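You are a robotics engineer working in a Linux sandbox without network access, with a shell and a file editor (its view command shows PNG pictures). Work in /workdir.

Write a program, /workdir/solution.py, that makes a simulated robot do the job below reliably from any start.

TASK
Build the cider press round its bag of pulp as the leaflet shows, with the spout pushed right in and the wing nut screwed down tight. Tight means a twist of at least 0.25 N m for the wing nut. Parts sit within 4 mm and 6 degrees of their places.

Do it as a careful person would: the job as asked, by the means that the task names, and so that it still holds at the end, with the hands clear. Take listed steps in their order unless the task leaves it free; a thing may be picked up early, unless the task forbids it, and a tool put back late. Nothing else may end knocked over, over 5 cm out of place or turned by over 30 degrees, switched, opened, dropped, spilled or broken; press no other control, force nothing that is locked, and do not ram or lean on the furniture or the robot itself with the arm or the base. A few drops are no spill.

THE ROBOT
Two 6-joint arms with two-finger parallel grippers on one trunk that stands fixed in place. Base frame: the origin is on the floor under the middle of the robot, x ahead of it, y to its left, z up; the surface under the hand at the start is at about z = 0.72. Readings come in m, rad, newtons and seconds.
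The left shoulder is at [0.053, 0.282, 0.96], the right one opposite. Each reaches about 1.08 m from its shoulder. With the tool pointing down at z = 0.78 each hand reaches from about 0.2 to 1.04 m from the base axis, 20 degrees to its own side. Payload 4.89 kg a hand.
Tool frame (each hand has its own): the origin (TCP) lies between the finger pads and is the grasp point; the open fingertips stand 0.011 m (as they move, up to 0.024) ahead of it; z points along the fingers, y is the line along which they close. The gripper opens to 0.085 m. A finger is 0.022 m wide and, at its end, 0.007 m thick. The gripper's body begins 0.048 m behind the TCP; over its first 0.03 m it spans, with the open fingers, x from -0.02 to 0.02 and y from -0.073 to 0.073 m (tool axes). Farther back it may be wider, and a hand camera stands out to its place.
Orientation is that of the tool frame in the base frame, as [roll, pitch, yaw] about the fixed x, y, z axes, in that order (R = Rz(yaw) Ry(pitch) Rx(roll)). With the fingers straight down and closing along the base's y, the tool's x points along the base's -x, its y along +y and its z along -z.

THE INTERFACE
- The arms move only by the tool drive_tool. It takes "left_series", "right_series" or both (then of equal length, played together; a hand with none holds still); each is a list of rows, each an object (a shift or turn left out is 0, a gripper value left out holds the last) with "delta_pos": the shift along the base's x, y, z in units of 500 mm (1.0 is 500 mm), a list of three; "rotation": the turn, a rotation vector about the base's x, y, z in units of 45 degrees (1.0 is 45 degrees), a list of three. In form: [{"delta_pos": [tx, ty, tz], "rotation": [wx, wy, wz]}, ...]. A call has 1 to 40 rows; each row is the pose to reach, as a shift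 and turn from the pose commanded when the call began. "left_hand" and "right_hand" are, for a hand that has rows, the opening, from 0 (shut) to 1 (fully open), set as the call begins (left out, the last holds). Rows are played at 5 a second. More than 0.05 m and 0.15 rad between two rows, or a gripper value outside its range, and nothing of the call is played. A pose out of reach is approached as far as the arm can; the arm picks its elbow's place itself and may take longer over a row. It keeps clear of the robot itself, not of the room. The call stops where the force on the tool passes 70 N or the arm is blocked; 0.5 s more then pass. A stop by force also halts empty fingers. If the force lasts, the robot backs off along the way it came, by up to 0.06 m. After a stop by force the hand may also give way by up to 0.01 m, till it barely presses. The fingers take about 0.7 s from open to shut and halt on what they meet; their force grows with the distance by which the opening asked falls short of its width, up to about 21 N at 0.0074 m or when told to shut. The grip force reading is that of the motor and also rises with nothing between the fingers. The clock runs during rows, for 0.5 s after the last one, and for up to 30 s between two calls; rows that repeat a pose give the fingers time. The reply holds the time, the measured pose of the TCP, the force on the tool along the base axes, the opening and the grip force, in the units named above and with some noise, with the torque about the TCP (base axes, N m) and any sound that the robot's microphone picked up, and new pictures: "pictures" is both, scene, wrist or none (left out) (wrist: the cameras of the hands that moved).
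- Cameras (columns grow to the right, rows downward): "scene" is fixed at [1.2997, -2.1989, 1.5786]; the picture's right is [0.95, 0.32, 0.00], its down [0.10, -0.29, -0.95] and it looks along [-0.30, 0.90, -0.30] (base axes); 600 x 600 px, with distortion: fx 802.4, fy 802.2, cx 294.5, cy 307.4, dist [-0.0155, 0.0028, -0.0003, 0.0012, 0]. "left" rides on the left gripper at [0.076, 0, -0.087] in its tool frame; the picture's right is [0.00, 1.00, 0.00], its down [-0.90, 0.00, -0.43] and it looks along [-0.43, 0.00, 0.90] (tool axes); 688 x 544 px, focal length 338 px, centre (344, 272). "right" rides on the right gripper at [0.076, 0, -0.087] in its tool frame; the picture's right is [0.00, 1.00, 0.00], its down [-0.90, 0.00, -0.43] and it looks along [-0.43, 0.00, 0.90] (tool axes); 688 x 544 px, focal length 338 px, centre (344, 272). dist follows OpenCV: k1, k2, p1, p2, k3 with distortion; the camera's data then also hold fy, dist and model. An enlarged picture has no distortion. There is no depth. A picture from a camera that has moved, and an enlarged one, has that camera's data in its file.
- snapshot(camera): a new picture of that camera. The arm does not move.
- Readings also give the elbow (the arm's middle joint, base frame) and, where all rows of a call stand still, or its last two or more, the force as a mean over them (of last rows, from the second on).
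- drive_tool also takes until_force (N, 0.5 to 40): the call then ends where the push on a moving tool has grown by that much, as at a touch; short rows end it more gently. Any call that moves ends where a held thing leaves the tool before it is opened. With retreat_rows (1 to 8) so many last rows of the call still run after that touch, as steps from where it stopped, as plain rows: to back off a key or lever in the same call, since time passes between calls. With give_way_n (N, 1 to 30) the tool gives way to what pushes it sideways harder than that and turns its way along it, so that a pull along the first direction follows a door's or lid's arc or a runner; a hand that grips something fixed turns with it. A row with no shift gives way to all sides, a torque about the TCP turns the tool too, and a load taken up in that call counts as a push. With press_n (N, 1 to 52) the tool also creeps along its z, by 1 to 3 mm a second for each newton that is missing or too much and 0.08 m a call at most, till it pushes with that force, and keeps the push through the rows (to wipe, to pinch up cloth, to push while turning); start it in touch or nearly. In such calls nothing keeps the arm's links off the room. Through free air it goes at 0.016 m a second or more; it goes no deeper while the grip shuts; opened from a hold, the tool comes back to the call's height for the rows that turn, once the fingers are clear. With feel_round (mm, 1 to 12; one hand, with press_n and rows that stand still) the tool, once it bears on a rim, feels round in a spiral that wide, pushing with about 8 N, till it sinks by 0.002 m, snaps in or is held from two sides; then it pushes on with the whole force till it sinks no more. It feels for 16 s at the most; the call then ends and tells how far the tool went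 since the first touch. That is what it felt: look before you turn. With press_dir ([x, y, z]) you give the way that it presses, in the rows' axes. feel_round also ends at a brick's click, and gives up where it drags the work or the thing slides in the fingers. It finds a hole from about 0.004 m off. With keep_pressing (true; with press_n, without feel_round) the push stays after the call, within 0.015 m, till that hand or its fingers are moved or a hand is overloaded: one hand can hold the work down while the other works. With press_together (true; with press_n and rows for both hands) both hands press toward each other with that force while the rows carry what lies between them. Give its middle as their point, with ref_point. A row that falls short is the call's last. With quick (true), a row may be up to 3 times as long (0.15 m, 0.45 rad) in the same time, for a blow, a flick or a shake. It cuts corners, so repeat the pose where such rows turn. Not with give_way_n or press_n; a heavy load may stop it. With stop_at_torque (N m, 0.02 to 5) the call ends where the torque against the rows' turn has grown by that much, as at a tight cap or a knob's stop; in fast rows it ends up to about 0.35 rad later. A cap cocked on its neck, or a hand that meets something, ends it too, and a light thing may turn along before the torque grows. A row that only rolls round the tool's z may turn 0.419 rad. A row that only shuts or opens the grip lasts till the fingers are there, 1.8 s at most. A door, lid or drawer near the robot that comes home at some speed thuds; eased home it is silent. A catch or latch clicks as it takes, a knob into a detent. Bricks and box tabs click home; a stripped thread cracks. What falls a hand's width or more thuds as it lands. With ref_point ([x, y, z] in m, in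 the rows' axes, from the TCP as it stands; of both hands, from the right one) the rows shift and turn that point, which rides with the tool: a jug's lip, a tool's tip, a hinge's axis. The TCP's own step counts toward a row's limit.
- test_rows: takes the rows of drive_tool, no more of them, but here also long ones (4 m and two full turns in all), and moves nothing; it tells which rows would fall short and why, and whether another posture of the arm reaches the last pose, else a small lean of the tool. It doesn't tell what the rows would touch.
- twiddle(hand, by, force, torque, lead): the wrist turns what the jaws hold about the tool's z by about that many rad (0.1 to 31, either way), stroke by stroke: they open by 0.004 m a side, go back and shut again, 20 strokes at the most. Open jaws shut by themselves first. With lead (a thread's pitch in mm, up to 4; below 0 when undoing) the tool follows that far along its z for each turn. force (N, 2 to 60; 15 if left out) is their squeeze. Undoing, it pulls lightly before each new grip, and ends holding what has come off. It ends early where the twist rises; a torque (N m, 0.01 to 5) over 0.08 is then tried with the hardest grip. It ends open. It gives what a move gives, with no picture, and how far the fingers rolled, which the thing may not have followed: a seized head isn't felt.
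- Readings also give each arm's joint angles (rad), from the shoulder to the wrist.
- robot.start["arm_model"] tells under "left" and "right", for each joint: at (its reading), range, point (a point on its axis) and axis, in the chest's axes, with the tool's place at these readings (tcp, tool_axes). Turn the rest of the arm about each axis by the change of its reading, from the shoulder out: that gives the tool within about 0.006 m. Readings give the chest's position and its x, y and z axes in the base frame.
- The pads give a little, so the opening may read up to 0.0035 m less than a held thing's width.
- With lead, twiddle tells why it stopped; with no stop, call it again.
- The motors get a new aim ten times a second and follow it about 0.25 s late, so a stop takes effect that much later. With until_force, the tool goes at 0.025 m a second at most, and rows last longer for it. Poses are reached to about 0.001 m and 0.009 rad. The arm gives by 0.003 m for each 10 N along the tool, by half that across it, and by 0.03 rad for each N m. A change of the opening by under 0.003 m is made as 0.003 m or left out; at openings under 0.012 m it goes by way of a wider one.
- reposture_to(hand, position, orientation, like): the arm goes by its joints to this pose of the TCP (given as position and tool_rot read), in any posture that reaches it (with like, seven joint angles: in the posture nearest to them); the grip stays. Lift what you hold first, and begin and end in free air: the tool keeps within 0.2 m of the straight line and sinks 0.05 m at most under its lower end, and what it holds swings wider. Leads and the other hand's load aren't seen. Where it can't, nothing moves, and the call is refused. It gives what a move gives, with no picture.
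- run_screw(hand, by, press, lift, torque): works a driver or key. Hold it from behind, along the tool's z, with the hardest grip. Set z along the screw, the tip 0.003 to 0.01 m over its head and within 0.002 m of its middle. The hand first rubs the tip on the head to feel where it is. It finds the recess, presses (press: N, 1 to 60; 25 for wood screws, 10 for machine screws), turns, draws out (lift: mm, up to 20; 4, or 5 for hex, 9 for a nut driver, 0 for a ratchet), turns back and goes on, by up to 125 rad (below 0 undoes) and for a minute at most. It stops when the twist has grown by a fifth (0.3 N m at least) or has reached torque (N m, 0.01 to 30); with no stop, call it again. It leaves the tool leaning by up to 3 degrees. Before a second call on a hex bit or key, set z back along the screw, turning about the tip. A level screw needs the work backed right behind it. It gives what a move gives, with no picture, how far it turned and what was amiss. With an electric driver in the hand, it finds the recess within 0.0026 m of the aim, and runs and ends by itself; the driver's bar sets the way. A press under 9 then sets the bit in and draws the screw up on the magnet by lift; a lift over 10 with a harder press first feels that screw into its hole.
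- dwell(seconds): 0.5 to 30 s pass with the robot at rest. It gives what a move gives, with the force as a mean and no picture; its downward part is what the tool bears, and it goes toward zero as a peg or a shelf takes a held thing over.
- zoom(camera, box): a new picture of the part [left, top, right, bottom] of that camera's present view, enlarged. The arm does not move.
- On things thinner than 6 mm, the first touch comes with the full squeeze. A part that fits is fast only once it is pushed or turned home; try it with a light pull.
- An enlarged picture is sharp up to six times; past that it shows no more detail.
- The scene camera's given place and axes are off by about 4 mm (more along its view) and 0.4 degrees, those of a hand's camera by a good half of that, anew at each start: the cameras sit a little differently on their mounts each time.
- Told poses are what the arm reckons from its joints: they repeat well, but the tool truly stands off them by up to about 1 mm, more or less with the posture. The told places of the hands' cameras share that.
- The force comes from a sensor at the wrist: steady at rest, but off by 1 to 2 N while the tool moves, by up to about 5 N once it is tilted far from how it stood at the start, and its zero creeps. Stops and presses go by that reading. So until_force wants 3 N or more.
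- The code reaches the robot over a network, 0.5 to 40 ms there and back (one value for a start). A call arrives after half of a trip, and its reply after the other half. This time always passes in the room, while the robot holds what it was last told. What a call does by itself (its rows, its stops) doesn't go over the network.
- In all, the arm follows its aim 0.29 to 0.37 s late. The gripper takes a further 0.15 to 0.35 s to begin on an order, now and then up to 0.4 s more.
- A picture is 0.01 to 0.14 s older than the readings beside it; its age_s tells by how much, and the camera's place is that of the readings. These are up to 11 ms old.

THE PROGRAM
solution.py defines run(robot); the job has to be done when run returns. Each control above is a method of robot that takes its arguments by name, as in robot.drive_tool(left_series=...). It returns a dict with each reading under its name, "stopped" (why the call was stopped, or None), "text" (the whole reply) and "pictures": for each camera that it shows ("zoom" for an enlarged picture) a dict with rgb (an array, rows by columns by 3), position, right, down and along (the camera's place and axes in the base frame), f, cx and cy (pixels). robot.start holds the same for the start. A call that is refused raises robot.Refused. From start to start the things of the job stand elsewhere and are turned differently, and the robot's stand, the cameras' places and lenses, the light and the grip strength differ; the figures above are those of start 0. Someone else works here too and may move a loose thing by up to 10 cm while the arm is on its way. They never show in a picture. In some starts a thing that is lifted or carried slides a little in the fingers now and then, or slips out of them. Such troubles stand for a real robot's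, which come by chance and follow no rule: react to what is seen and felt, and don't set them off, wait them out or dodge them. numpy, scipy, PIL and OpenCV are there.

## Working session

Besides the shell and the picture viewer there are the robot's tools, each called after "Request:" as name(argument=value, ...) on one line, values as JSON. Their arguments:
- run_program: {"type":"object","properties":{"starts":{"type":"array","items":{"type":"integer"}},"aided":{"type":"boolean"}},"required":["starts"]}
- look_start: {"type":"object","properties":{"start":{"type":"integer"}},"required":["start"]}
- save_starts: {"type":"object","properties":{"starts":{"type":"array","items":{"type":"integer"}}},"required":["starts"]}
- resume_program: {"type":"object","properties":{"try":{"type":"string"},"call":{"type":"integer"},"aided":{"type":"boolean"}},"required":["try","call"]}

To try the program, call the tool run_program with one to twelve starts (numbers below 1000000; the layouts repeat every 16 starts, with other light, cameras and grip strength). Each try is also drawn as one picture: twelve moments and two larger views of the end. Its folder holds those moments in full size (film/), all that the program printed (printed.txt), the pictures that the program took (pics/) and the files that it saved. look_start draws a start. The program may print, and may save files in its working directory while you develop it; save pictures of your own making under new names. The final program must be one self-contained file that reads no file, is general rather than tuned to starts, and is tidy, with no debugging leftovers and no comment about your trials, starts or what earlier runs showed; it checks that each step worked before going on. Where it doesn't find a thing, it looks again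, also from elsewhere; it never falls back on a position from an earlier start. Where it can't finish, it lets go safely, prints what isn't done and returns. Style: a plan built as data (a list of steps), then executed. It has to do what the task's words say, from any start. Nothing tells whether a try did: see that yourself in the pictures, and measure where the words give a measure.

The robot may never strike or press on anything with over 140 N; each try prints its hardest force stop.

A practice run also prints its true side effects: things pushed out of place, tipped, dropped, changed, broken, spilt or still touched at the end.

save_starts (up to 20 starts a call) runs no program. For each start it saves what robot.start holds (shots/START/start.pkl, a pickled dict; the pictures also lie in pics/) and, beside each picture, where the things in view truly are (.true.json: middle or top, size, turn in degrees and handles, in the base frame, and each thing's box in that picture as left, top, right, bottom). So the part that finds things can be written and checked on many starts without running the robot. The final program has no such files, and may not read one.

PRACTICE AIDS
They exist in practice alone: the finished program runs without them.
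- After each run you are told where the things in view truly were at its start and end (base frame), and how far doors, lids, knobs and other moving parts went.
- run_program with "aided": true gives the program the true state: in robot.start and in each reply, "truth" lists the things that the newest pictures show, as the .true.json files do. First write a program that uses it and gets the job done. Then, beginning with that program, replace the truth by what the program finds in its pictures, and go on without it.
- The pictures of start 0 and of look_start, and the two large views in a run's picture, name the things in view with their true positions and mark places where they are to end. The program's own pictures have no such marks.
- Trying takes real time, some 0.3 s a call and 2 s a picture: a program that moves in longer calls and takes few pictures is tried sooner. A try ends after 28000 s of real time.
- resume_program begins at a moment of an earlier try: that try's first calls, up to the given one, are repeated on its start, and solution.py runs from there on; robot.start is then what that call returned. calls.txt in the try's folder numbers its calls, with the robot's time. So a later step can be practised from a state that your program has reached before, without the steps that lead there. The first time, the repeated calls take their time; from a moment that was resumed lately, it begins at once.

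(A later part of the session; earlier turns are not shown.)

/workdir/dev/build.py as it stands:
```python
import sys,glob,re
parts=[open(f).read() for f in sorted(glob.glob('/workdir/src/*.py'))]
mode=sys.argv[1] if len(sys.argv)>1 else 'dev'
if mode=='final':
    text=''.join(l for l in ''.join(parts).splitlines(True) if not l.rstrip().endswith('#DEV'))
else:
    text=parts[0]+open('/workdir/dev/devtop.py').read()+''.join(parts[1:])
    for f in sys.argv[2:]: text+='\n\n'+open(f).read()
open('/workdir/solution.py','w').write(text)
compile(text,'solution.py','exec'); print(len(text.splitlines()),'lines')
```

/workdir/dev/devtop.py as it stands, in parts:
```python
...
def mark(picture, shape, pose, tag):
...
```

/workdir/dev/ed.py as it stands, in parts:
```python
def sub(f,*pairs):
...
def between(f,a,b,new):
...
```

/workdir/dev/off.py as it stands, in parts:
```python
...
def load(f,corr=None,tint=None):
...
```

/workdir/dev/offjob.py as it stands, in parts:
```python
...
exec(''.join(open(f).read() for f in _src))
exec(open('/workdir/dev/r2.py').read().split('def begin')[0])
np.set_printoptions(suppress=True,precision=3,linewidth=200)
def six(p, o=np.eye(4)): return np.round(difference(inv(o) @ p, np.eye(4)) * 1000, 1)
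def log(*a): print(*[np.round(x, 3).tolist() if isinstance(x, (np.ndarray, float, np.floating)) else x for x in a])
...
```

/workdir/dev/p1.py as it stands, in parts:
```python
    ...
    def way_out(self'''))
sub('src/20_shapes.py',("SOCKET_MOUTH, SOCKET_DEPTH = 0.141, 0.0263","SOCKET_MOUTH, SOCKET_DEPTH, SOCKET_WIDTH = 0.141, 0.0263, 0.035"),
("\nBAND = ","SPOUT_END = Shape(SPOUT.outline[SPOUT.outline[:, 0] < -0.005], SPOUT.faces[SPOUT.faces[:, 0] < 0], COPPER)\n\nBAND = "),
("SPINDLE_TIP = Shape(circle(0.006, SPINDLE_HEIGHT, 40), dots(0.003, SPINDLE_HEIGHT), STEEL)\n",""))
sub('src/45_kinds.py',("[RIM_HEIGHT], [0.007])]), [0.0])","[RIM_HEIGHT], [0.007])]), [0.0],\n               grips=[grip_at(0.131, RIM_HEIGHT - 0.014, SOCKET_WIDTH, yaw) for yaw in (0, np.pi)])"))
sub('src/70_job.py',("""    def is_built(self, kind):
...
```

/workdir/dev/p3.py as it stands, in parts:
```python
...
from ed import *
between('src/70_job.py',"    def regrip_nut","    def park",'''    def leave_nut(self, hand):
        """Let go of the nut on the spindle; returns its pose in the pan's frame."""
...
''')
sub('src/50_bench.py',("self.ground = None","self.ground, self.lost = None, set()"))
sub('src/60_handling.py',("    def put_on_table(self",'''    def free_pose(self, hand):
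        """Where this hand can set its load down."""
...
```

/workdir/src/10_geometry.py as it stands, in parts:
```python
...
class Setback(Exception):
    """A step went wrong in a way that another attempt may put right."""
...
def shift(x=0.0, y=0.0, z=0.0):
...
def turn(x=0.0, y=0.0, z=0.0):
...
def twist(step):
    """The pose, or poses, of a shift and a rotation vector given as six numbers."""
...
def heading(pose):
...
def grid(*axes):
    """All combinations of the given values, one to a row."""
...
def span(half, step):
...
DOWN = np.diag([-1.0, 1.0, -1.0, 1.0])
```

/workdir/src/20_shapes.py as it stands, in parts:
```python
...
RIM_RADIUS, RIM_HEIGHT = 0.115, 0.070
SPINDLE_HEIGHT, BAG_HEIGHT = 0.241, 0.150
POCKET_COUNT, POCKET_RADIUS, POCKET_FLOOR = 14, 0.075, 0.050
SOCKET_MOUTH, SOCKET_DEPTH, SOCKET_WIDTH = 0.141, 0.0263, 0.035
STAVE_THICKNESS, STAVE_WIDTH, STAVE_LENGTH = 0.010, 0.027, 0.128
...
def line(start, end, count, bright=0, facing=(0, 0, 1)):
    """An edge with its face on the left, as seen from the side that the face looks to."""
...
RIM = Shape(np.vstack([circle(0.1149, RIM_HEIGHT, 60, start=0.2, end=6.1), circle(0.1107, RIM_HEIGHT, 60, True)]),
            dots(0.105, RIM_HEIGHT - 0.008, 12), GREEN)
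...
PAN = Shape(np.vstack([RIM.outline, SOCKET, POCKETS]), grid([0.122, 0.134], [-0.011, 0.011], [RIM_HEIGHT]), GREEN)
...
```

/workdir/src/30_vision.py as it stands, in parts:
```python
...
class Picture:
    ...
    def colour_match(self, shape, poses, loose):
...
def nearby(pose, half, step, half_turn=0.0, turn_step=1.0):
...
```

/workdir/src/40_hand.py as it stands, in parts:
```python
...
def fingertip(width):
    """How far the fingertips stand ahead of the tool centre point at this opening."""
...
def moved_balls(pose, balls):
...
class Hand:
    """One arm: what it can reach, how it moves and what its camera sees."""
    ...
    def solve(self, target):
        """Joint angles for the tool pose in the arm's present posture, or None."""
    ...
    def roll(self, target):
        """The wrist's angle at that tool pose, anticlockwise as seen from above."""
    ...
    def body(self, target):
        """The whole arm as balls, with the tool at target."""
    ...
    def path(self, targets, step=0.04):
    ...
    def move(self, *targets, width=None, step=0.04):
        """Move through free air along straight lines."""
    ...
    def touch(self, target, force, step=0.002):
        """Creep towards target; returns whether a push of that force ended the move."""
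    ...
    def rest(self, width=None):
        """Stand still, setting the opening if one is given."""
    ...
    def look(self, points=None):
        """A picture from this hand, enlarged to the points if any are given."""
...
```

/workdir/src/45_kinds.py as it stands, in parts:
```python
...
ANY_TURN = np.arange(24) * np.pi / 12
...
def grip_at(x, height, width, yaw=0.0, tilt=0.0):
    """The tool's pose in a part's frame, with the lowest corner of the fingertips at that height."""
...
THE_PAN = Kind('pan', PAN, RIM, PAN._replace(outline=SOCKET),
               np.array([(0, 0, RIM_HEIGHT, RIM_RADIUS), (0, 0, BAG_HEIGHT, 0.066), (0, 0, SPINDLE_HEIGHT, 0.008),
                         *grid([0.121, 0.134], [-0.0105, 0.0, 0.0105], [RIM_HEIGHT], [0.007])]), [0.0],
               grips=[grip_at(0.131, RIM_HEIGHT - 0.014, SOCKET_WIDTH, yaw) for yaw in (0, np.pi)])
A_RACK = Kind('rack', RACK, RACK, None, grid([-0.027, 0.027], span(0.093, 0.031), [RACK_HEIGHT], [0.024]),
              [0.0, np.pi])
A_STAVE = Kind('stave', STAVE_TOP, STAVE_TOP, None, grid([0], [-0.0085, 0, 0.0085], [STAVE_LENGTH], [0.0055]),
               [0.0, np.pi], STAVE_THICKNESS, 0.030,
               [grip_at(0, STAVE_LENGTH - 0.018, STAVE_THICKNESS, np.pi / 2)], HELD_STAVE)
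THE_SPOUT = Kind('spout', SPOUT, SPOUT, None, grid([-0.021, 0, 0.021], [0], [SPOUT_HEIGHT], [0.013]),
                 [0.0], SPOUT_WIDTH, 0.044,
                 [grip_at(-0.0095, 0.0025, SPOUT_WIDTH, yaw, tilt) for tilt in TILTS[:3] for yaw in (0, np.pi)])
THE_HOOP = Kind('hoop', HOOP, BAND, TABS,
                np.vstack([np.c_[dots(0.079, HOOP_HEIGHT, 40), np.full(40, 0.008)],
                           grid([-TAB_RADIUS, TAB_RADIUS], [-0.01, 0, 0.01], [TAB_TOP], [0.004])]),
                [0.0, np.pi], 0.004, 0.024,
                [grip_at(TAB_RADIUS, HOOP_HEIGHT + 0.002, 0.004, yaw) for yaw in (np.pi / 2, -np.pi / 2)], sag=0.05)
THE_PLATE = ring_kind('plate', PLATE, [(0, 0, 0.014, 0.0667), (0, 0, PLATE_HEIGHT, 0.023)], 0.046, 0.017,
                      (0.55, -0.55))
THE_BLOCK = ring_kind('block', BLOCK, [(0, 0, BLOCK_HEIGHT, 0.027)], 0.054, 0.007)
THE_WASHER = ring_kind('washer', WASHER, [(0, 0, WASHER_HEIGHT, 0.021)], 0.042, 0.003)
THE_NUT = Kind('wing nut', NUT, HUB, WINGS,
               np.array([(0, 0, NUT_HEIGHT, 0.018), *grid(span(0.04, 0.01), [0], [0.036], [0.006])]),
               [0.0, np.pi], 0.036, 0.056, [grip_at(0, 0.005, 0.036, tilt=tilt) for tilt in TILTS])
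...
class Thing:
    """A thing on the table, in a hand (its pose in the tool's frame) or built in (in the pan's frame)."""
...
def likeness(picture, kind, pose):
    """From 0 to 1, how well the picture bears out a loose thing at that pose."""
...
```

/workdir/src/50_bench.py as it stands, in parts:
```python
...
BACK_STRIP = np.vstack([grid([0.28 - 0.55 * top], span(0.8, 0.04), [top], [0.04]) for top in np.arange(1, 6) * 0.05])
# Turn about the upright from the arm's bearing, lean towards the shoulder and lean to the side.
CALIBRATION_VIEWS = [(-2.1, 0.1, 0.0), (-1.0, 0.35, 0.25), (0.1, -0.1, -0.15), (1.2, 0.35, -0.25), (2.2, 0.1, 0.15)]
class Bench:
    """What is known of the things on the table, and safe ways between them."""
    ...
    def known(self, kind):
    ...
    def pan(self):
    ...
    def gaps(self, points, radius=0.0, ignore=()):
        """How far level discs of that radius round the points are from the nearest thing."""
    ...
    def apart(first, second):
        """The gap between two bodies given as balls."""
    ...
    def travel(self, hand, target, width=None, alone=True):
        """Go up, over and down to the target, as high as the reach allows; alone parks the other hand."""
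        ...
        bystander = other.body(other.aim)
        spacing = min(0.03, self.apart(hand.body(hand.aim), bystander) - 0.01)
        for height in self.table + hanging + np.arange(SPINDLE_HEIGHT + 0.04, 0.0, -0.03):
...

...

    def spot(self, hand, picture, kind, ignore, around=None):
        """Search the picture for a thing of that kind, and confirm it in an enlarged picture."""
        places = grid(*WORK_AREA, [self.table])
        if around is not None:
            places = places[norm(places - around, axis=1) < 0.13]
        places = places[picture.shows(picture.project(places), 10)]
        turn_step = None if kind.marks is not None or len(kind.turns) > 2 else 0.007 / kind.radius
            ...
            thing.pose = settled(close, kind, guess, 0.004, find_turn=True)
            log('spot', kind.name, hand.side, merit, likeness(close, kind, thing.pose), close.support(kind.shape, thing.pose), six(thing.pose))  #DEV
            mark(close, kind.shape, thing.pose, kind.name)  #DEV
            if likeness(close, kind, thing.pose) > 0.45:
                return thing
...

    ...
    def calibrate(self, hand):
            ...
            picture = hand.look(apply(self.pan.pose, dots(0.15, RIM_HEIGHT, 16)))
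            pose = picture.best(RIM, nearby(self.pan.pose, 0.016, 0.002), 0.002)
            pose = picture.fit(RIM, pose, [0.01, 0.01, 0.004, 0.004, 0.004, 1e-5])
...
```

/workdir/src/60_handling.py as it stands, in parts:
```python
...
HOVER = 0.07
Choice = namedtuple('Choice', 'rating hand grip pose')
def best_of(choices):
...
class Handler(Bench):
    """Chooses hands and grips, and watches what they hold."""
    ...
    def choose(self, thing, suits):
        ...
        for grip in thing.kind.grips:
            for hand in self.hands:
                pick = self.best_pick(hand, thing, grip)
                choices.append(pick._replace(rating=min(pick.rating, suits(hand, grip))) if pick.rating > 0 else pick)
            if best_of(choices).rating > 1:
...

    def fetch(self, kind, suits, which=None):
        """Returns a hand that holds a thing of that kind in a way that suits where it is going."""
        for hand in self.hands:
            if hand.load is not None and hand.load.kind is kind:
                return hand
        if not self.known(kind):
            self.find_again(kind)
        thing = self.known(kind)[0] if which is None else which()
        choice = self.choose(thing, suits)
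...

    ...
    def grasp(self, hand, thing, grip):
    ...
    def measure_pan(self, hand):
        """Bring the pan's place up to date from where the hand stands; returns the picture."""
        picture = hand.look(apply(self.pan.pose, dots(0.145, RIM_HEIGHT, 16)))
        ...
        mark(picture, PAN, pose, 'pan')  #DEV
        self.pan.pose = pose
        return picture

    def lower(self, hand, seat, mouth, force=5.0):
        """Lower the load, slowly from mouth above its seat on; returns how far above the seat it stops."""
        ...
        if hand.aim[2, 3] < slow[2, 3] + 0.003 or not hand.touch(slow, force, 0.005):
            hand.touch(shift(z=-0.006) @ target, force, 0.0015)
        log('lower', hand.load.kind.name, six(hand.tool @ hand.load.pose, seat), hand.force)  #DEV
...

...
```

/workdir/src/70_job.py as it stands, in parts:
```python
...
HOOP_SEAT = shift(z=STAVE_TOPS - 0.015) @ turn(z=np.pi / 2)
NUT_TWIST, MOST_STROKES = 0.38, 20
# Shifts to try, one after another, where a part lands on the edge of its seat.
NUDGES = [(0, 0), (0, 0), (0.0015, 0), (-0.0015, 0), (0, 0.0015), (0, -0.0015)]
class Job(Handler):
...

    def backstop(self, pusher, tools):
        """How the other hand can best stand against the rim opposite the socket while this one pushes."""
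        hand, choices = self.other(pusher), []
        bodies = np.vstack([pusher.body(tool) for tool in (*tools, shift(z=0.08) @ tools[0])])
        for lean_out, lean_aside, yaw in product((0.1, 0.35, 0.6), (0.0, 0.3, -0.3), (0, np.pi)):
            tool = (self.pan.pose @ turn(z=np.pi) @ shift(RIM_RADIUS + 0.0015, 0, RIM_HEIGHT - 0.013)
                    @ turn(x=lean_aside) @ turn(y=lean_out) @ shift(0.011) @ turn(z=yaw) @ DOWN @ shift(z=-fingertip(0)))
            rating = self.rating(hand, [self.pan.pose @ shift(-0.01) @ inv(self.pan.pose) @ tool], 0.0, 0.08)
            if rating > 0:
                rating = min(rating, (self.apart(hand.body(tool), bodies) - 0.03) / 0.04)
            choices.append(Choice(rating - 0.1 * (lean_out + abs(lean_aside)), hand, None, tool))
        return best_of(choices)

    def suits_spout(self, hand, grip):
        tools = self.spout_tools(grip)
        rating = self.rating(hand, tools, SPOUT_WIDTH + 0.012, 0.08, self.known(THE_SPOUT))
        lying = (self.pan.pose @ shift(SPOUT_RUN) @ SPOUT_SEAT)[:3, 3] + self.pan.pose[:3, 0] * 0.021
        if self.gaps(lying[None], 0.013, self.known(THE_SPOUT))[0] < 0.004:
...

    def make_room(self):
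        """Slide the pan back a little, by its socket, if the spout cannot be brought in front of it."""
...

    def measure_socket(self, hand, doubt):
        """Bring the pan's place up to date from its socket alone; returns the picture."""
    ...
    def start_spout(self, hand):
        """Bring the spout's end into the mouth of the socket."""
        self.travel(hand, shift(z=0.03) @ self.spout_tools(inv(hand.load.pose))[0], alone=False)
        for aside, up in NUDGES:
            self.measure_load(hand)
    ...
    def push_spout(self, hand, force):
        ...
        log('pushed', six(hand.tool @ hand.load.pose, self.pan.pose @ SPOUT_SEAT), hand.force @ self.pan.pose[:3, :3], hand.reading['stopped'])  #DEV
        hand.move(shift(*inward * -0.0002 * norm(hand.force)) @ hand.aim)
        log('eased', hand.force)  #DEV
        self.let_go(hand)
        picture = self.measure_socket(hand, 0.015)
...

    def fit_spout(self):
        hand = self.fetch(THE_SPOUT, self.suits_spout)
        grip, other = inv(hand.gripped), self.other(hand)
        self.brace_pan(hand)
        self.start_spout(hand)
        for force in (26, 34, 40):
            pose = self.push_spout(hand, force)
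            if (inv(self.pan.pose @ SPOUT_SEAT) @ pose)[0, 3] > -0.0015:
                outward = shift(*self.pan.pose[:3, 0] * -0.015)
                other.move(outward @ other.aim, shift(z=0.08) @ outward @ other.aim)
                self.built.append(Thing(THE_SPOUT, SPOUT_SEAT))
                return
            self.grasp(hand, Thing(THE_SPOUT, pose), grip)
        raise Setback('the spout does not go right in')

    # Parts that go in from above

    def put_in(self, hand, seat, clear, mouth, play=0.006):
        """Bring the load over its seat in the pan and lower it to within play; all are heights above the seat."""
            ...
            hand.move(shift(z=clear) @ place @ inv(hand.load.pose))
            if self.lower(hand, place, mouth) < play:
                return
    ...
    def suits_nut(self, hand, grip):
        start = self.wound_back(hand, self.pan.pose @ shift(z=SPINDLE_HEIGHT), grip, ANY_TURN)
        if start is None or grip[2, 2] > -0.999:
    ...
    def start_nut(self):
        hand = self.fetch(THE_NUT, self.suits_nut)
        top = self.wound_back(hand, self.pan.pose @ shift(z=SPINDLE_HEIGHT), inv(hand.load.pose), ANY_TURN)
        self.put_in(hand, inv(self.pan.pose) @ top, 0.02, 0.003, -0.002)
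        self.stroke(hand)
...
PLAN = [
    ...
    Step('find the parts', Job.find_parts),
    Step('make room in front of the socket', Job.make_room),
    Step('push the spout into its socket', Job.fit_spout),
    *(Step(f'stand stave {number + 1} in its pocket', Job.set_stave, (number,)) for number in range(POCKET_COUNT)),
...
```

```bash
cd /workdir && cat > dev/p4.py <<'E'
import sys; sys.path.insert(0,'/workdir/dev')
from ed import *
sub('src/50_bench.py',("pose = picture.best(RIM, nearby(self.pan.pose, 0.016, 0.002), 0.002)",
"""offsets = grid(span(0.016, 0.002), span(0.016, 0.002), span(0.012, 0.004), [0], [0], [0])
            pose = picture.best(PAN, self.pan.pose @ twist(offsets), 0.0015)"""),
("spacing = min(0.03, self.apart","spacing = min(ARM_SPACING, self.apart"),
("# Turn about the upright from","ARM_SPACING = 0.065\n# Turn about the upright from"),
("if likeness(close, kind, thing.pose) > 0.45:","if likeness(close, kind, thing.pose) > (0.33 if kind in (THE_PAN, A_RACK) else 0.45):"),
("likeness(close, kind, thing.pose), close.support(kind.shape","likeness(close, kind, thing.pose), close.colour_match(kind.outer, thing.pose, True), close.support(kind.shape"),
("kind, ignore, around=None):","kind, ignore):"),
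("""        if around is not None:
            places = places[norm(places - around, axis=1) < 0.13]
""",""))
sub('src/20_shapes.py',("0.141, 0.0263, 0.035","0.141, 0.0273, 0.035"))
between('src/70_job.py',"    def backstop(self","    def suits_spout",'''    def backstop(self, pusher, tools):
        """How the other hand's shut fingers can best stand against the pan while this one pushes."""
        hand, choices = self.other(pusher), []
        bodies = np.vstack([pusher.body(tool) for tool in (*tools, shift(z=HOVER) @ tools[0])])
        outward = shift(*self.pan.pose[:3, 0] * -0.01)
        for (radius, height, lean_out), lean_aside, yaw in product(BRACES, (0.0, 0.3, -0.3), (0, np.pi)):
            tool = (self.pan.pose @ turn(z=np.pi) @ shift(radius + 0.0015, 0, height) @ turn(x=lean_aside)
                    @ turn(y=lean_out) @ shift(0.011) @ turn(z=yaw) @ DOWN @ shift(z=-fingertip(0)))
            rating = self.rating(hand, [outward @ tool], 0.0, 0.08)
            if rating > 0:
                rating = min(rating, (self.apart(hand.body(tool), bodies) - ARM_SPACING) / 0.03)
            choices.append(Choice(rating * (1 - 0.1 * (lean_out + abs(lean_aside)) - height), hand, None, tool))
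            if choices[-1].rating > 0.9:
                break
        return best_of(choices)

''')
between('src/70_job.py',"    def make_room(self","    def measure_socket",'''    def spout_access(self):
        return max(self.suits_spout(hand, grip) for grip in THE_SPOUT.grips for hand in self.hands)

    def make_room(self):
        """Slide the pan a little, by its socket, to where the spout can be brought in front of it."""
        start, choices = self.pan.pose, []
        ways = grid([0.0, -0.02, -0.035], [0.0, 0.02, -0.02], [0], [0], [0], [0.0, 0.2, -0.2, 0.4, -0.4])
        for way in twist(ways[np.argsort(norm(ways * (1, 1, 1, 1, 1, 0.08), axis=1))]):
            pick = best_of(Choice(self.rating(hand, [start @ grip, start @ way @ grip], THE_PAN.opening, HOVER, [self.pan]),
                                  hand, grip, way) for hand in self.hands for grip in THE_PAN.grips if hand.load is None)
            self.pan.pose = start @ way
            bulk = moved_balls(self.pan.pose, THE_PAN.columns)
            if pick.rating > 0 and self.gaps(bulk[:, :3] * (1, 1, 0), bulk[:, 3:], [self.pan]).min() > 0.002:
                choices.append(pick._replace(rating=min(pick.rating, self.spout_access())))
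            self.pan.pose = start
            if choices and choices[-1].rating > 0.6:
                break
        if not choices or best_of(choices).rating <= 0:
            raise Setback('there is no room in front of the socket')
        _, hand, grip, way = best_of(choices)
        log('NOTE room', best_of(choices).rating, hand.side, six(way))  #DEV
        self.view_pan(hand)
        self.travel(hand, self.pan.pose @ grip @ shift(z=-0.045), THE_PAN.opening)
        if hand.touch(self.pan.pose @ grip, 6, 0.004):
            raise Setback('the fingers met something on their way to the socket')
        hand.rest(0.0)
        hand.play(hand.way(hand.aim, self.pan.pose @ way @ grip, 0.002, 0.015), until_force=30)
        log('slid', hand.force, hand.width)  #DEV
        self.pan.pose = shift(*(hand.tool @ inv(grip))[:2, 3], self.table) @ turn(z=heading(hand.tool @ inv(grip)))
        hand.rest(THE_PAN.opening)
        hand.move(shift(z=HOVER) @ hand.aim)
        self.view_pan(hand)

    def brace_pan(self, pusher):
        """Bring the spout near the socket, and stand the other hand against the pan from the opposite side."""
        self.view_pan(self.other(pusher))
        tools = self.spout_tools(inv(pusher.load.pose))
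        stop, outward = self.backstop(pusher, tools), shift(*self.pan.pose[:3, 0] * -0.01)
        log('backstop', stop.rating, six(stop.pose @ inv(DOWN), self.pan.pose))  #DEV
        moves = [(pusher, shift(z=0.03) @ tools[0], None), (stop.hand, shift(z=0.04) @ outward @ stop.pose, 0.0)]
        inner, outer = sorted(moves, key=lambda move: move[1][0, 3])
        self.travel(*inner)
        self.travel(*outer, alone=False)
        if stop.hand.touch(outward @ stop.pose, 5, 0.004):
            raise Setback('the fingers met something beside the pan')
        stop.hand.touch(inv(outward) @ stop.pose, 4, 0.001)
        log('backstop at', six(stop.hand.tool, stop.pose), stop.hand.force)  #DEV

''')
sub('src/70_job.py',("        self.travel(hand, shift(z=0.03) @ self.spout_tools(inv(hand.load.pose))[0], alone=False)\n",""),
("""        hand.move(shift(*inward * -0.0002 * norm(hand.force)) @ hand.aim)
        log('eased', hand.force)  #DEV
""",""),
("NUT_TWIST, MOST","# Where fingers can stand against the pan: radius, height and outward lean, at its rim or at its spindle.\nBRACES = [(RIM_RADIUS, RIM_HEIGHT - 0.013, lean) for lean in (0.1, 0.35, 0.6)] + [\n    (0.006, BAG_HEIGHT + 0.015, lean) for lean in (0.45, 0.7)]\nNUT_TWIST, MOST"),
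("    Step('make room in front of the socket', Job.make_room),\n",""),
("if self.lower(hand, place, mouth) < play:","if abs(self.lower(hand, place, mouth)) < play:"),
("play=0.006):","play=0.005):"),
("self.pan.pose @ shift(z=SPINDLE_HEIGHT), inv(hand.load.pose), ANY_TURN)","self.pan.pose @ NUT_START, inv(hand.load.pose), ANY_TURN)"),
("self.pan.pose @ shift(z=SPINDLE_HEIGHT), grip, ANY_TURN)","self.pan.pose @ NUT_START, grip, ANY_TURN)"),
("top, 0.02, 0.003, -0.002)","top, 0.025, 0.005, 0.003)"),
("# Shifts to try","NUT_START = shift(z=SPINDLE_HEIGHT - 0.0047)\n# Shifts to try"),
("""        for hand in self.hands:
            self.travel(hand, hand.home, alone=False)
""","""        for hand in sorted(self.hands, key=lambda hand: -hand.aim[0, 3]):
            self.travel(hand, hand.home, alone=False)
"""))
between('src/70_job.py',"    def fit_spout(self","    # Parts that go in",'''    def fit_spout(self):
        if self.spout_access() <= 0:
            self.make_room()
        hand = self.fetch(THE_SPOUT, self.suits_spout)
        grip, other = inv(hand.gripped), self.other(hand)
        self.brace_pan(hand)
        self.start_spout(hand)
        for force, play in ((26, 0.0015), (34, 0.002), (40, 0.003)):
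            pose = self.push_spout(hand, force)
            if (inv(self.pan.pose @ SPOUT_SEAT) @ pose)[0, 3] > -play:
                self.built.append(Thing(THE_SPOUT, SPOUT_SEAT))
                outward = shift(*self.pan.pose[:3, 0] * -0.015)
                other.move(outward @ other.aim, shift(z=0.08) @ outward @ other.aim)
                return self.park()
            self.grasp(hand, Thing(THE_SPOUT, pose), grip)
        raise Setback('the spout does not go right in')

''')
sub('src/45_kinds.py',("               grips=[grip_at(0.131","               SOCKET_WIDTH, 0.052, [grip_at(0.131"))
sub('src/60_handling.py',("hand.touch(shift(z=-0.006) @ target","hand.touch(shift(z=-0.008) @ target"),
("""            if hand.load is not None and hand.load.kind is kind:
                return hand
""","""            if hand.load is not None and hand.load.kind is kind:
                if suits(hand, inv(hand.gripped)) > 0:
                    return hand
                self.put_on_table(hand, self.free_pose(hand))
"""),
("""        self.pan.pose = pose
        return picture

    def lower""","""        if picture.support(RIM, pose) > 0.2:
            self.pan.pose = pose

    def lower"""),
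("from where the hand stands; returns the picture.","from where the hand stands, unless the load hides it."))
E
python dev/p4.py && cat > dev/fuzz.py <<'E'
# kinematic dry run of the plan on the layouts, with random moves of one thing
import sys; sys.path.insert(0,'/workdir/dev')
import offjob as J
from offjob import *
POS=pickle.load(open('/workdir/dev/pos.pkl','rb'))
NOTES=[]
J.log=lambda *a: NOTES.append(a) if str(a[0]).startswith(('NOTE','SETBACK')) else None
J.mark=J.trace=lambda *a:None
class FP:
    def support(s,*a): return 1.0
    def best(s,shape,poses,slack): return poses[len(poses)//2]
    def fit(s,shape,guess,*a,**k): return guess
J.settled=lambda p,k,g,d,find_turn=False:g
J.in_fingers=lambda p,k,t,g:(t@g,1.0)
def play(self,poses,width=None,**o):
    job=self.job; oth=job.other(self); r=dict(self.reading)
    B=oth.body(oth.aim)
    for p in poses[::3]+poses[-1:]:
        if self.solve(p) is None: NOTES.append(('UNREACH',self.side,p[:3,3].round(3).tolist())); break
        job.gap=min(job.gap,job.apart(self.body(p),B))
    self.aim=poses[-1]; r[self.side+'_position']=self.aim[:3,3]; r[self.side+'_tool_rot']=Rotation.from_matrix(self.aim[:3,:3]).as_euler('xyz')
    if width is not None: r[self.side+'_width']=max(width,0.0)
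    if self.load is not None: r[self.side+'_width']=self.load.kind.width
    r['stopped']=None; self.reading=r
Hand.play=play; Hand.look=lambda s,p=None:FP(); Hand.holds=lambda s:True
def lower(self,hand,seat,mouth,force=5): hand.move(seat@inv(hand.load.pose)); return 0.0
Handler.lower=lower
def push(self,hand,force):
    self.pan.pose=self.pan.pose@shift(-0.005); hand.move(self.pan.pose@SPOUT_SEAT@inv(hand.load.pose)); self.let_go(hand); return self.pan.pose@SPOUT_SEAT
Job.push_spout=push
def stroke(self,hand):
    hand.move(shift(z=-0.006)@hand.aim@hand.load.pose@turn(z=-(hand.roll(hand.aim)+np.pi/2))@inv(hand.load.pose)); return (hand.aim@hand.load.pose)[2,3]-self.table<0.226
Job.stroke=stroke
Bench.survey=lambda s,*k:None; Bench.count_staves=lambda s:None
_p=Handler.pass_on
def pass_on(s,t,su): NOTES.append(('relay',t.kind.name)); return _p(s,t,su)
Handler.pass_on=pass_on
def layout(l,rng):
    st=pickle.load(open(f'/workdir/shots/{l}/start.pkl','rb')); l%=16
    job=Job(types.SimpleNamespace(start=st,Refused=KeyError)); job.gap=9
    for h in job.hands: h.job=job
    T={}
    for f in glob.glob(f'/workdir/shots/{l}/pics/*.true.json'):
        d=json.load(open(f)); d=d if isinstance(d,list) else d.get('things',d)
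        for t in d: T[(t['name'],tuple(t['middle']))]=t
    Z=lambda p,a:shift(p[0],p[1],0.72)@turn(z=a)
    st=[t for t in T.values() if 'stave' in t['name']]
    for t in T.values():
        a=np.radians(t[[k for k in t if 'turn' in k][0]])
        if 'pan' in t['name']: job.things.append(Thing(THE_PAN,Z(t['middle'],a-np.pi/2)@shift(-0.0128)))
        if 'hoop' in t['name']: job.things.append(Thing(THE_HOOP,Z(t['middle'],a)))
        if 'stave' in t['name']: job.things.append(Thing(A_STAVE,Z(t['middle'],a)@shift(z=0.006)))
    S=job.known(A_STAVE); my=np.mean([s.pose[1,3] for s in S])
    for g in ([s for s in S if s.pose[1,3]<my],[s for s in S if s.pose[1,3]>my]):
        p=Z(np.mean([s.pose[:3,3] for s in g],0),heading(g[0].pose)); x=np.array([(inv(p)@s.pose)[0,3] for s in g])
        job.things.append(Thing(A_RACK,p@shift((x.min()+x.max())/2)))
    for n,k in (('plate',THE_PLATE),('block',THE_BLOCK),('washer',THE_WASHER),('nut',THE_NUT),('spout',THE_SPOUT)):
        p=POS[(n,l)]; a=heading(p)
        if n=='nut': a=rng.uniform(0,6.28)
        if n=='spout': a+=np.pi*rng.integers(2)
        if (n,l)==('washer',6): p=shift(0.76,-0.25)
        job.things.append(Thing(k,Z(p[:3,3],a)))
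    job.ground=cv2.convexHull(np.float32([t.pose[:2,3] for t in job.things]))
    return job
def disturb(job,rng,kind):
    t=job.known(kind)[0]; old=t.pose
    for _ in range(200):
        a=rng.uniform(0,6.28); d=rng.uniform(0.05,0.1); t.pose=shift(d*np.cos(a),d*np.sin(a))@old
        b=moved_balls(t.pose,kind.columns)
        if job.gaps(b[:,:3]*(1,1,0),b[:,3:],[t]).min()>0.002 and t.pose[0,3]+kind.radius<POS_EDGE(job): return (t.pose-old)[:2,3].round(3).tolist()
    t.pose=old
POS_EDGE=lambda job:job.ground[:,0,0].max()+0.07
def dry(l,seed=0,kind=None,only=None):
    rng=np.random.default_rng(seed*100+l); job=layout(l,rng); NOTES.clear(); t=time.time()
    mv=kind and disturb(job,rng,kind); res='ok'
    for s in PLAN[4:only]:
        try: s.action(job,*s.arguments)
        except Setback as e: res=f'FAIL {s.aim}: {e}'; break
    print(l,seed,kind and kind.name,mv,res,'gap %.3f'%job.gap,[[x.tolist() if hasattr(x,'tolist') else x for x in n] for n in NOTES],'%.0fs'%(time.time()-t),flush=True)
    return job
if __name__=='__main__':
    for l in eval(sys.argv[1]):
        for seed in eval(sys.argv[2]): dry(l,seed,*eval('['+sys.argv[3]+']') if len(sys.argv)>3 else ())
E
head -c 500 shots/0/pics/000_scene.true.json; echo; export OMP_NUM_THREADS=1; timeout 550 python dev/fuzz.py "range(8)" [0] > /tmp/a & OMP_NUM_THREADS=1 timeout 550 python dev/fuzz.py "range(8,16)" [0] > /tmp/b; wait; cat /tmp/a /tmp/b | cut -c1-250
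```

```text
{"time_s": 0.0, "things": [{"name": "press pan", "centre": [0.488, -0.076, 0.84], "size": [0.23, 0.255, 0.241], "yaw": 95.0, "tilt": 0, "foot_top_z": [0.72, 0.961], "box": [216, 279, 301, 372]}, {"name": "oak stave", "centre": [0.517, -0.447, 0.79], "size": [0.01, 0.027, 0.128], "yaw": 174.0, "tilt": 0, "foot_top_z": [0.726, 0.854], "box": [212, 358, 222, 400]}, {"name": "oak stave", "centre": [0.523, -0.39, 0.79], "size": [0.01, 0.027, 0.128], "yaw": 174.0, "tilt": 0, "foot_top_z": [0.726, 0.85Traceback (most recent call last):
  File "/workdir/dev/fuzz.py", line 83, in <module>
    for seed in eval(sys.argv[2]): dry(l,seed,*eval('['+sys.argv[3]+']') if len(sys.argv)>3 else ())
                                   ~~~^^^^^^^^^^^^^^^^^^^^^^^^^^^^^^^^^^^^^^^^^^^^^^^^^^^^^^^^^^^^^^
  File "/workdir/dev/fuzz.py", line 74, in dry
    rng=np.random.default_rng(seed*100+l); job=layout(l,rng); NOTES.clear(); t=time.time()
                                               ~~~~~~^^^^^^^
  File "/workdir/dev/fuzz.py", line 45, in layout
    for t in d: T[(t['name'],tuple(t['middle']))]=t
                                   ~^^^^^^^^^^
KeyError: 'middle'
Traceback (most recent call last):
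  File "/workdir/dev/fuzz.py", line 83, in <module>
    for seed in eval(sys.argv[2]): dry(l,seed,*eval('['+sys.argv[3]+']') if len(sys.argv)>3 else ())
                                   ~~~^^^^^^^^^^^^^^^^^^^^^^^^^^^^^^^^^^^^^^^^^^^^^^^^^^^^^^^^^^^^^^
  File "/workdir/dev/fuzz.py", line 74, in dry
    rng=np.random.default_rng(seed*100+l); job=layout(l,rng); NOTES.clear(); t=time.time()
                                               ~~~~~~^^^^^^^
  File "/workdir/dev/fuzz.py", line 45, in layout
    for t in d: T[(t['name'],tuple(t['middle']))]=t
                                   ~^^^^^^^^^^
KeyError: 'middle'
```

```bash
cd /workdir && sed -i "s/'middle'/'centre'/g; s/t\[\[k for k in t if 'turn' in k\]\[0\]\]/t['yaw']/" dev/fuzz.py && export OMP_NUM_THREADS=1; timeout 550 python dev/fuzz.py "range(8)" [0] > /tmp/a & OMP_NUM_THREADS=1 timeout 550 python dev/fuzz.py "range(8,16)" [0] > /tmp/b; wait; cat /tmp/a /tmp/b | cut -c1-250
```

```text
0 0 None None ok gap 0.083 [] 6s
1 0 None None ok gap 0.111 [] 6s
2 0 None None ok gap 0.083 [] 7s
3 0 None None ok gap 0.089 [] 8s
4 0 None None ok gap 0.085 [] 8s
5 0 None None ok gap 0.081 [['NOTE room', 0.6270522744328372, 'left', [0.0, 0.0, 0.0, 0.0, 0.0, 200.0]], ['relay', 'spout']] 10s
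6 0 None None ok gap 0.080 [] 6s
7 0 None None FAIL push the spout into its socket: there is no free way for the right hand gap 0.098 [] 2s
8 0 None None ok gap 0.080 [] 6s
9 0 None None ok gap 0.111 [['NOTE room', 1.0365479582660293, 'left', [0.0, 0.0, 0.0, 0.0, 0.0, -200.0]]] 8s
10 0 None None ok gap 0.084 [] 8s
11 0 None None ok gap 0.083 [] 8s
12 0 None None ok gap 0.094 [] 7s
13 0 None None ok gap 0.071 [] 8s
14 0 None None ok gap 0.109 [['NOTE room', 1.0365109702835003, 'right', [-20.0, -20.0, 0.0, 0.0, 0.0, -400.0]]] 8s
15 0 None None FAIL start the wing nut on the spindle: there is no free way for the right hand gap 0.083 [['NOTE room', 0.9677414321772407, 'right', [0.0, 0.0, 0.0, 0.0, 0.0, -200.0]], ['relay', 'wing nut']] 7s
```

```bash
cd /workdir && python - <<'E'
import cv2,numpy as np,json,pickle
ims=[]
for l in (5,9,14,3,7,15):
    st=pickle.load(open(f'shots/{l}/start.pkl','rb'))
    row=[]
    for cam in ('right','left'):
        d=st['pictures'][cam]; X,Y=np.meshgrid(np.arange(0.1,1.0,0.003),np.arange(0.7,-0.95,-0.003))
        P=np.stack([X,Y,X*0+0.72],-1)-d['position']; z=P@d['along']
        u=d['cx']+d['f']*(P@d['right'])/z; v=d['cy']+d['f']*(P@d['down'])/z
        row.append(cv2.remap(d['rgb'],u.astype('f'),v.astype('f'),1))
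    im=np.where((Y<-0.1)[...,None],row[0],row[1]).copy()
    for x in (0.2,0.3,0.4): cv2.line(im,(int((x-0.1)/0.003),0),(int((x-0.1)/0.003),999),(255,0,255),1)
    cv2.putText(im,str(l),(5,30),0,1,(255,255,0),2); ims.append(im)
cv2.imwrite('pics/m1.png',cv2.resize(np.hstack(ims)[:,:,::-1],None,fx=0.85,fy=0.85,interpolation=cv2.INTER_AREA))
E
```

```text
(no output)
```

View /workdir/pics/m1.png

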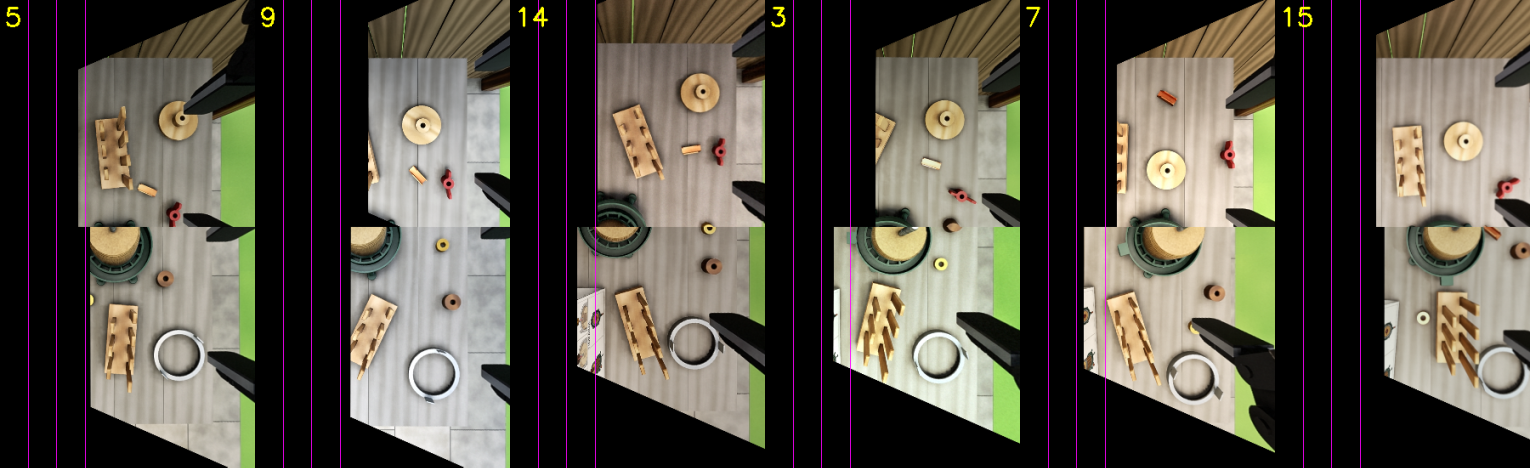

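```bash
cd /workdir && python - <<'E'
import cv2,numpy as np,json,pickle
ims=[]
for l in list(range(16))+[16,17]:
    st=pickle.load(open(f'shots/{l}/start.pkl','rb')); d=st['pictures']['scene']
    print(l,np.round(d['position'],2),np.round(d['along'],2),round(d['f']),end=' | ')
    im=cv2.resize(d['rgb'][150:550,0:400],(256,256),interpolation=cv2.INTER_AREA); cv2.putText(im,str(l),(5,25),0,0.8,(255,255,0),2); ims.append(im)
cv2.imwrite('pics/m1.png',np.vstack([np.hstack(ims[i:i+6]) for i in range(0,18,6)])[:,:,::-1])
E
```

```text
0 [ 1.3  -2.2   1.58] [-0.3  0.9 -0.3] 802 | 1 [ 1.3  -0.93  1.36] [-0.62  0.61 -0.49] 435 | 2 [ 0.93 -1.05  1.17] [-0.36  0.88 -0.32] 537 | 3 [ 0.94 -1.48  1.38] [-0.26  0.89 -0.38] 758 | 4 [ 0.99 -1.5   1.28] [-0.32  0.89 -0.33] 753 | 5 [ 0.75 -1.22  1.26] [-0.21  0.88 -0.42] 586 | 6 [ 1.09 -1.13  1.18] [-0.48  0.81 -0.34] 450 | 7 [ 2.02 -1.93  1.51] [-0.63  0.72 -0.28] 802 | 8 [ 1.34 -0.96  1.1 ] [-0.69  0.7  -0.21] 441 | 9 [ 1.38 -1.26  1.42] [-0.55  0.71 -0.44] 608 | 10 [ 1.95 -1.19  1.22] [-0.77  0.61 -0.19] 777 | 11 [ 1.21 -0.82  1.26] [-0.59  0.68 -0.44] 420 | 12 [ 1.41 -0.84  1.29] [-0.68  0.6  -0.43] 421 | 13 [ 1.29 -1.84  1.53] [-0.33  0.87 -0.36] 802 | 14 [ 1.1  -1.02  1.34] [-0.46  0.75 -0.48] 451 | 15 [ 1.39 -0.95  1.32] [-0.62  0.6  -0.5 ] 460 | 16 [ 1.18 -1.35  1.24] [-0.43  0.86 -0.28] 685 | 17 [1.38 0.52 1.37] [-0.68 -0.56 -0.48] 587 | 
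```

View /workdir/pics/m1.png

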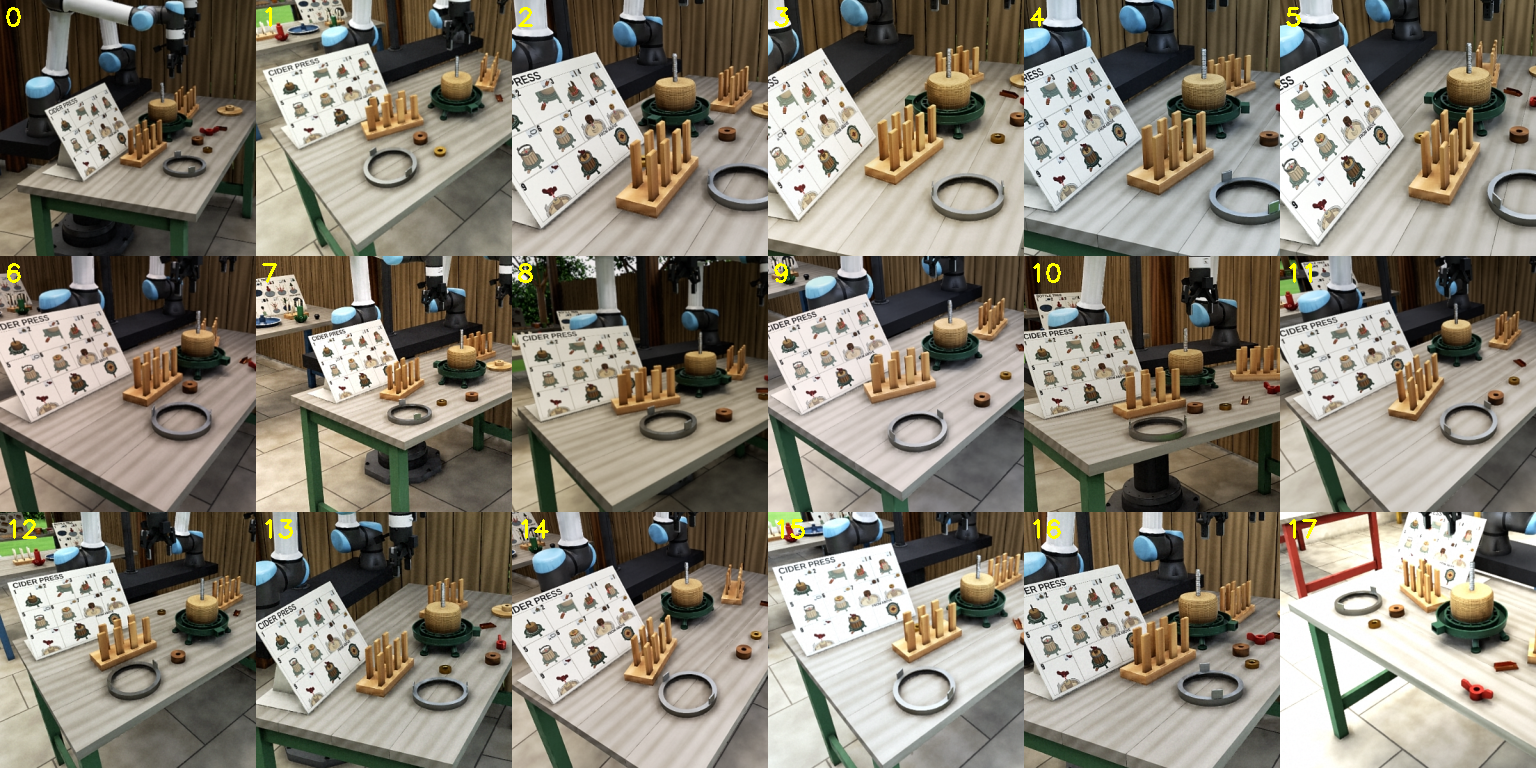

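```bash
cd /workdir && cat > dev/x3.py <<'E'
def peek(self):
    hand = self.hands[1]
    self.travel(hand, shift(0.45, -0.3, self.table + 0.55) @ turn(z=-np.pi / 2) @ DOWN)
    p = hand.look(); mark(p, RIM, np.eye(4), 'leaflet')
PLAN[:] = [Step('peek', peek)]
E
python dev/build.py dev dev/r2.py dev/x3.py
```

```text
1564 lines
```

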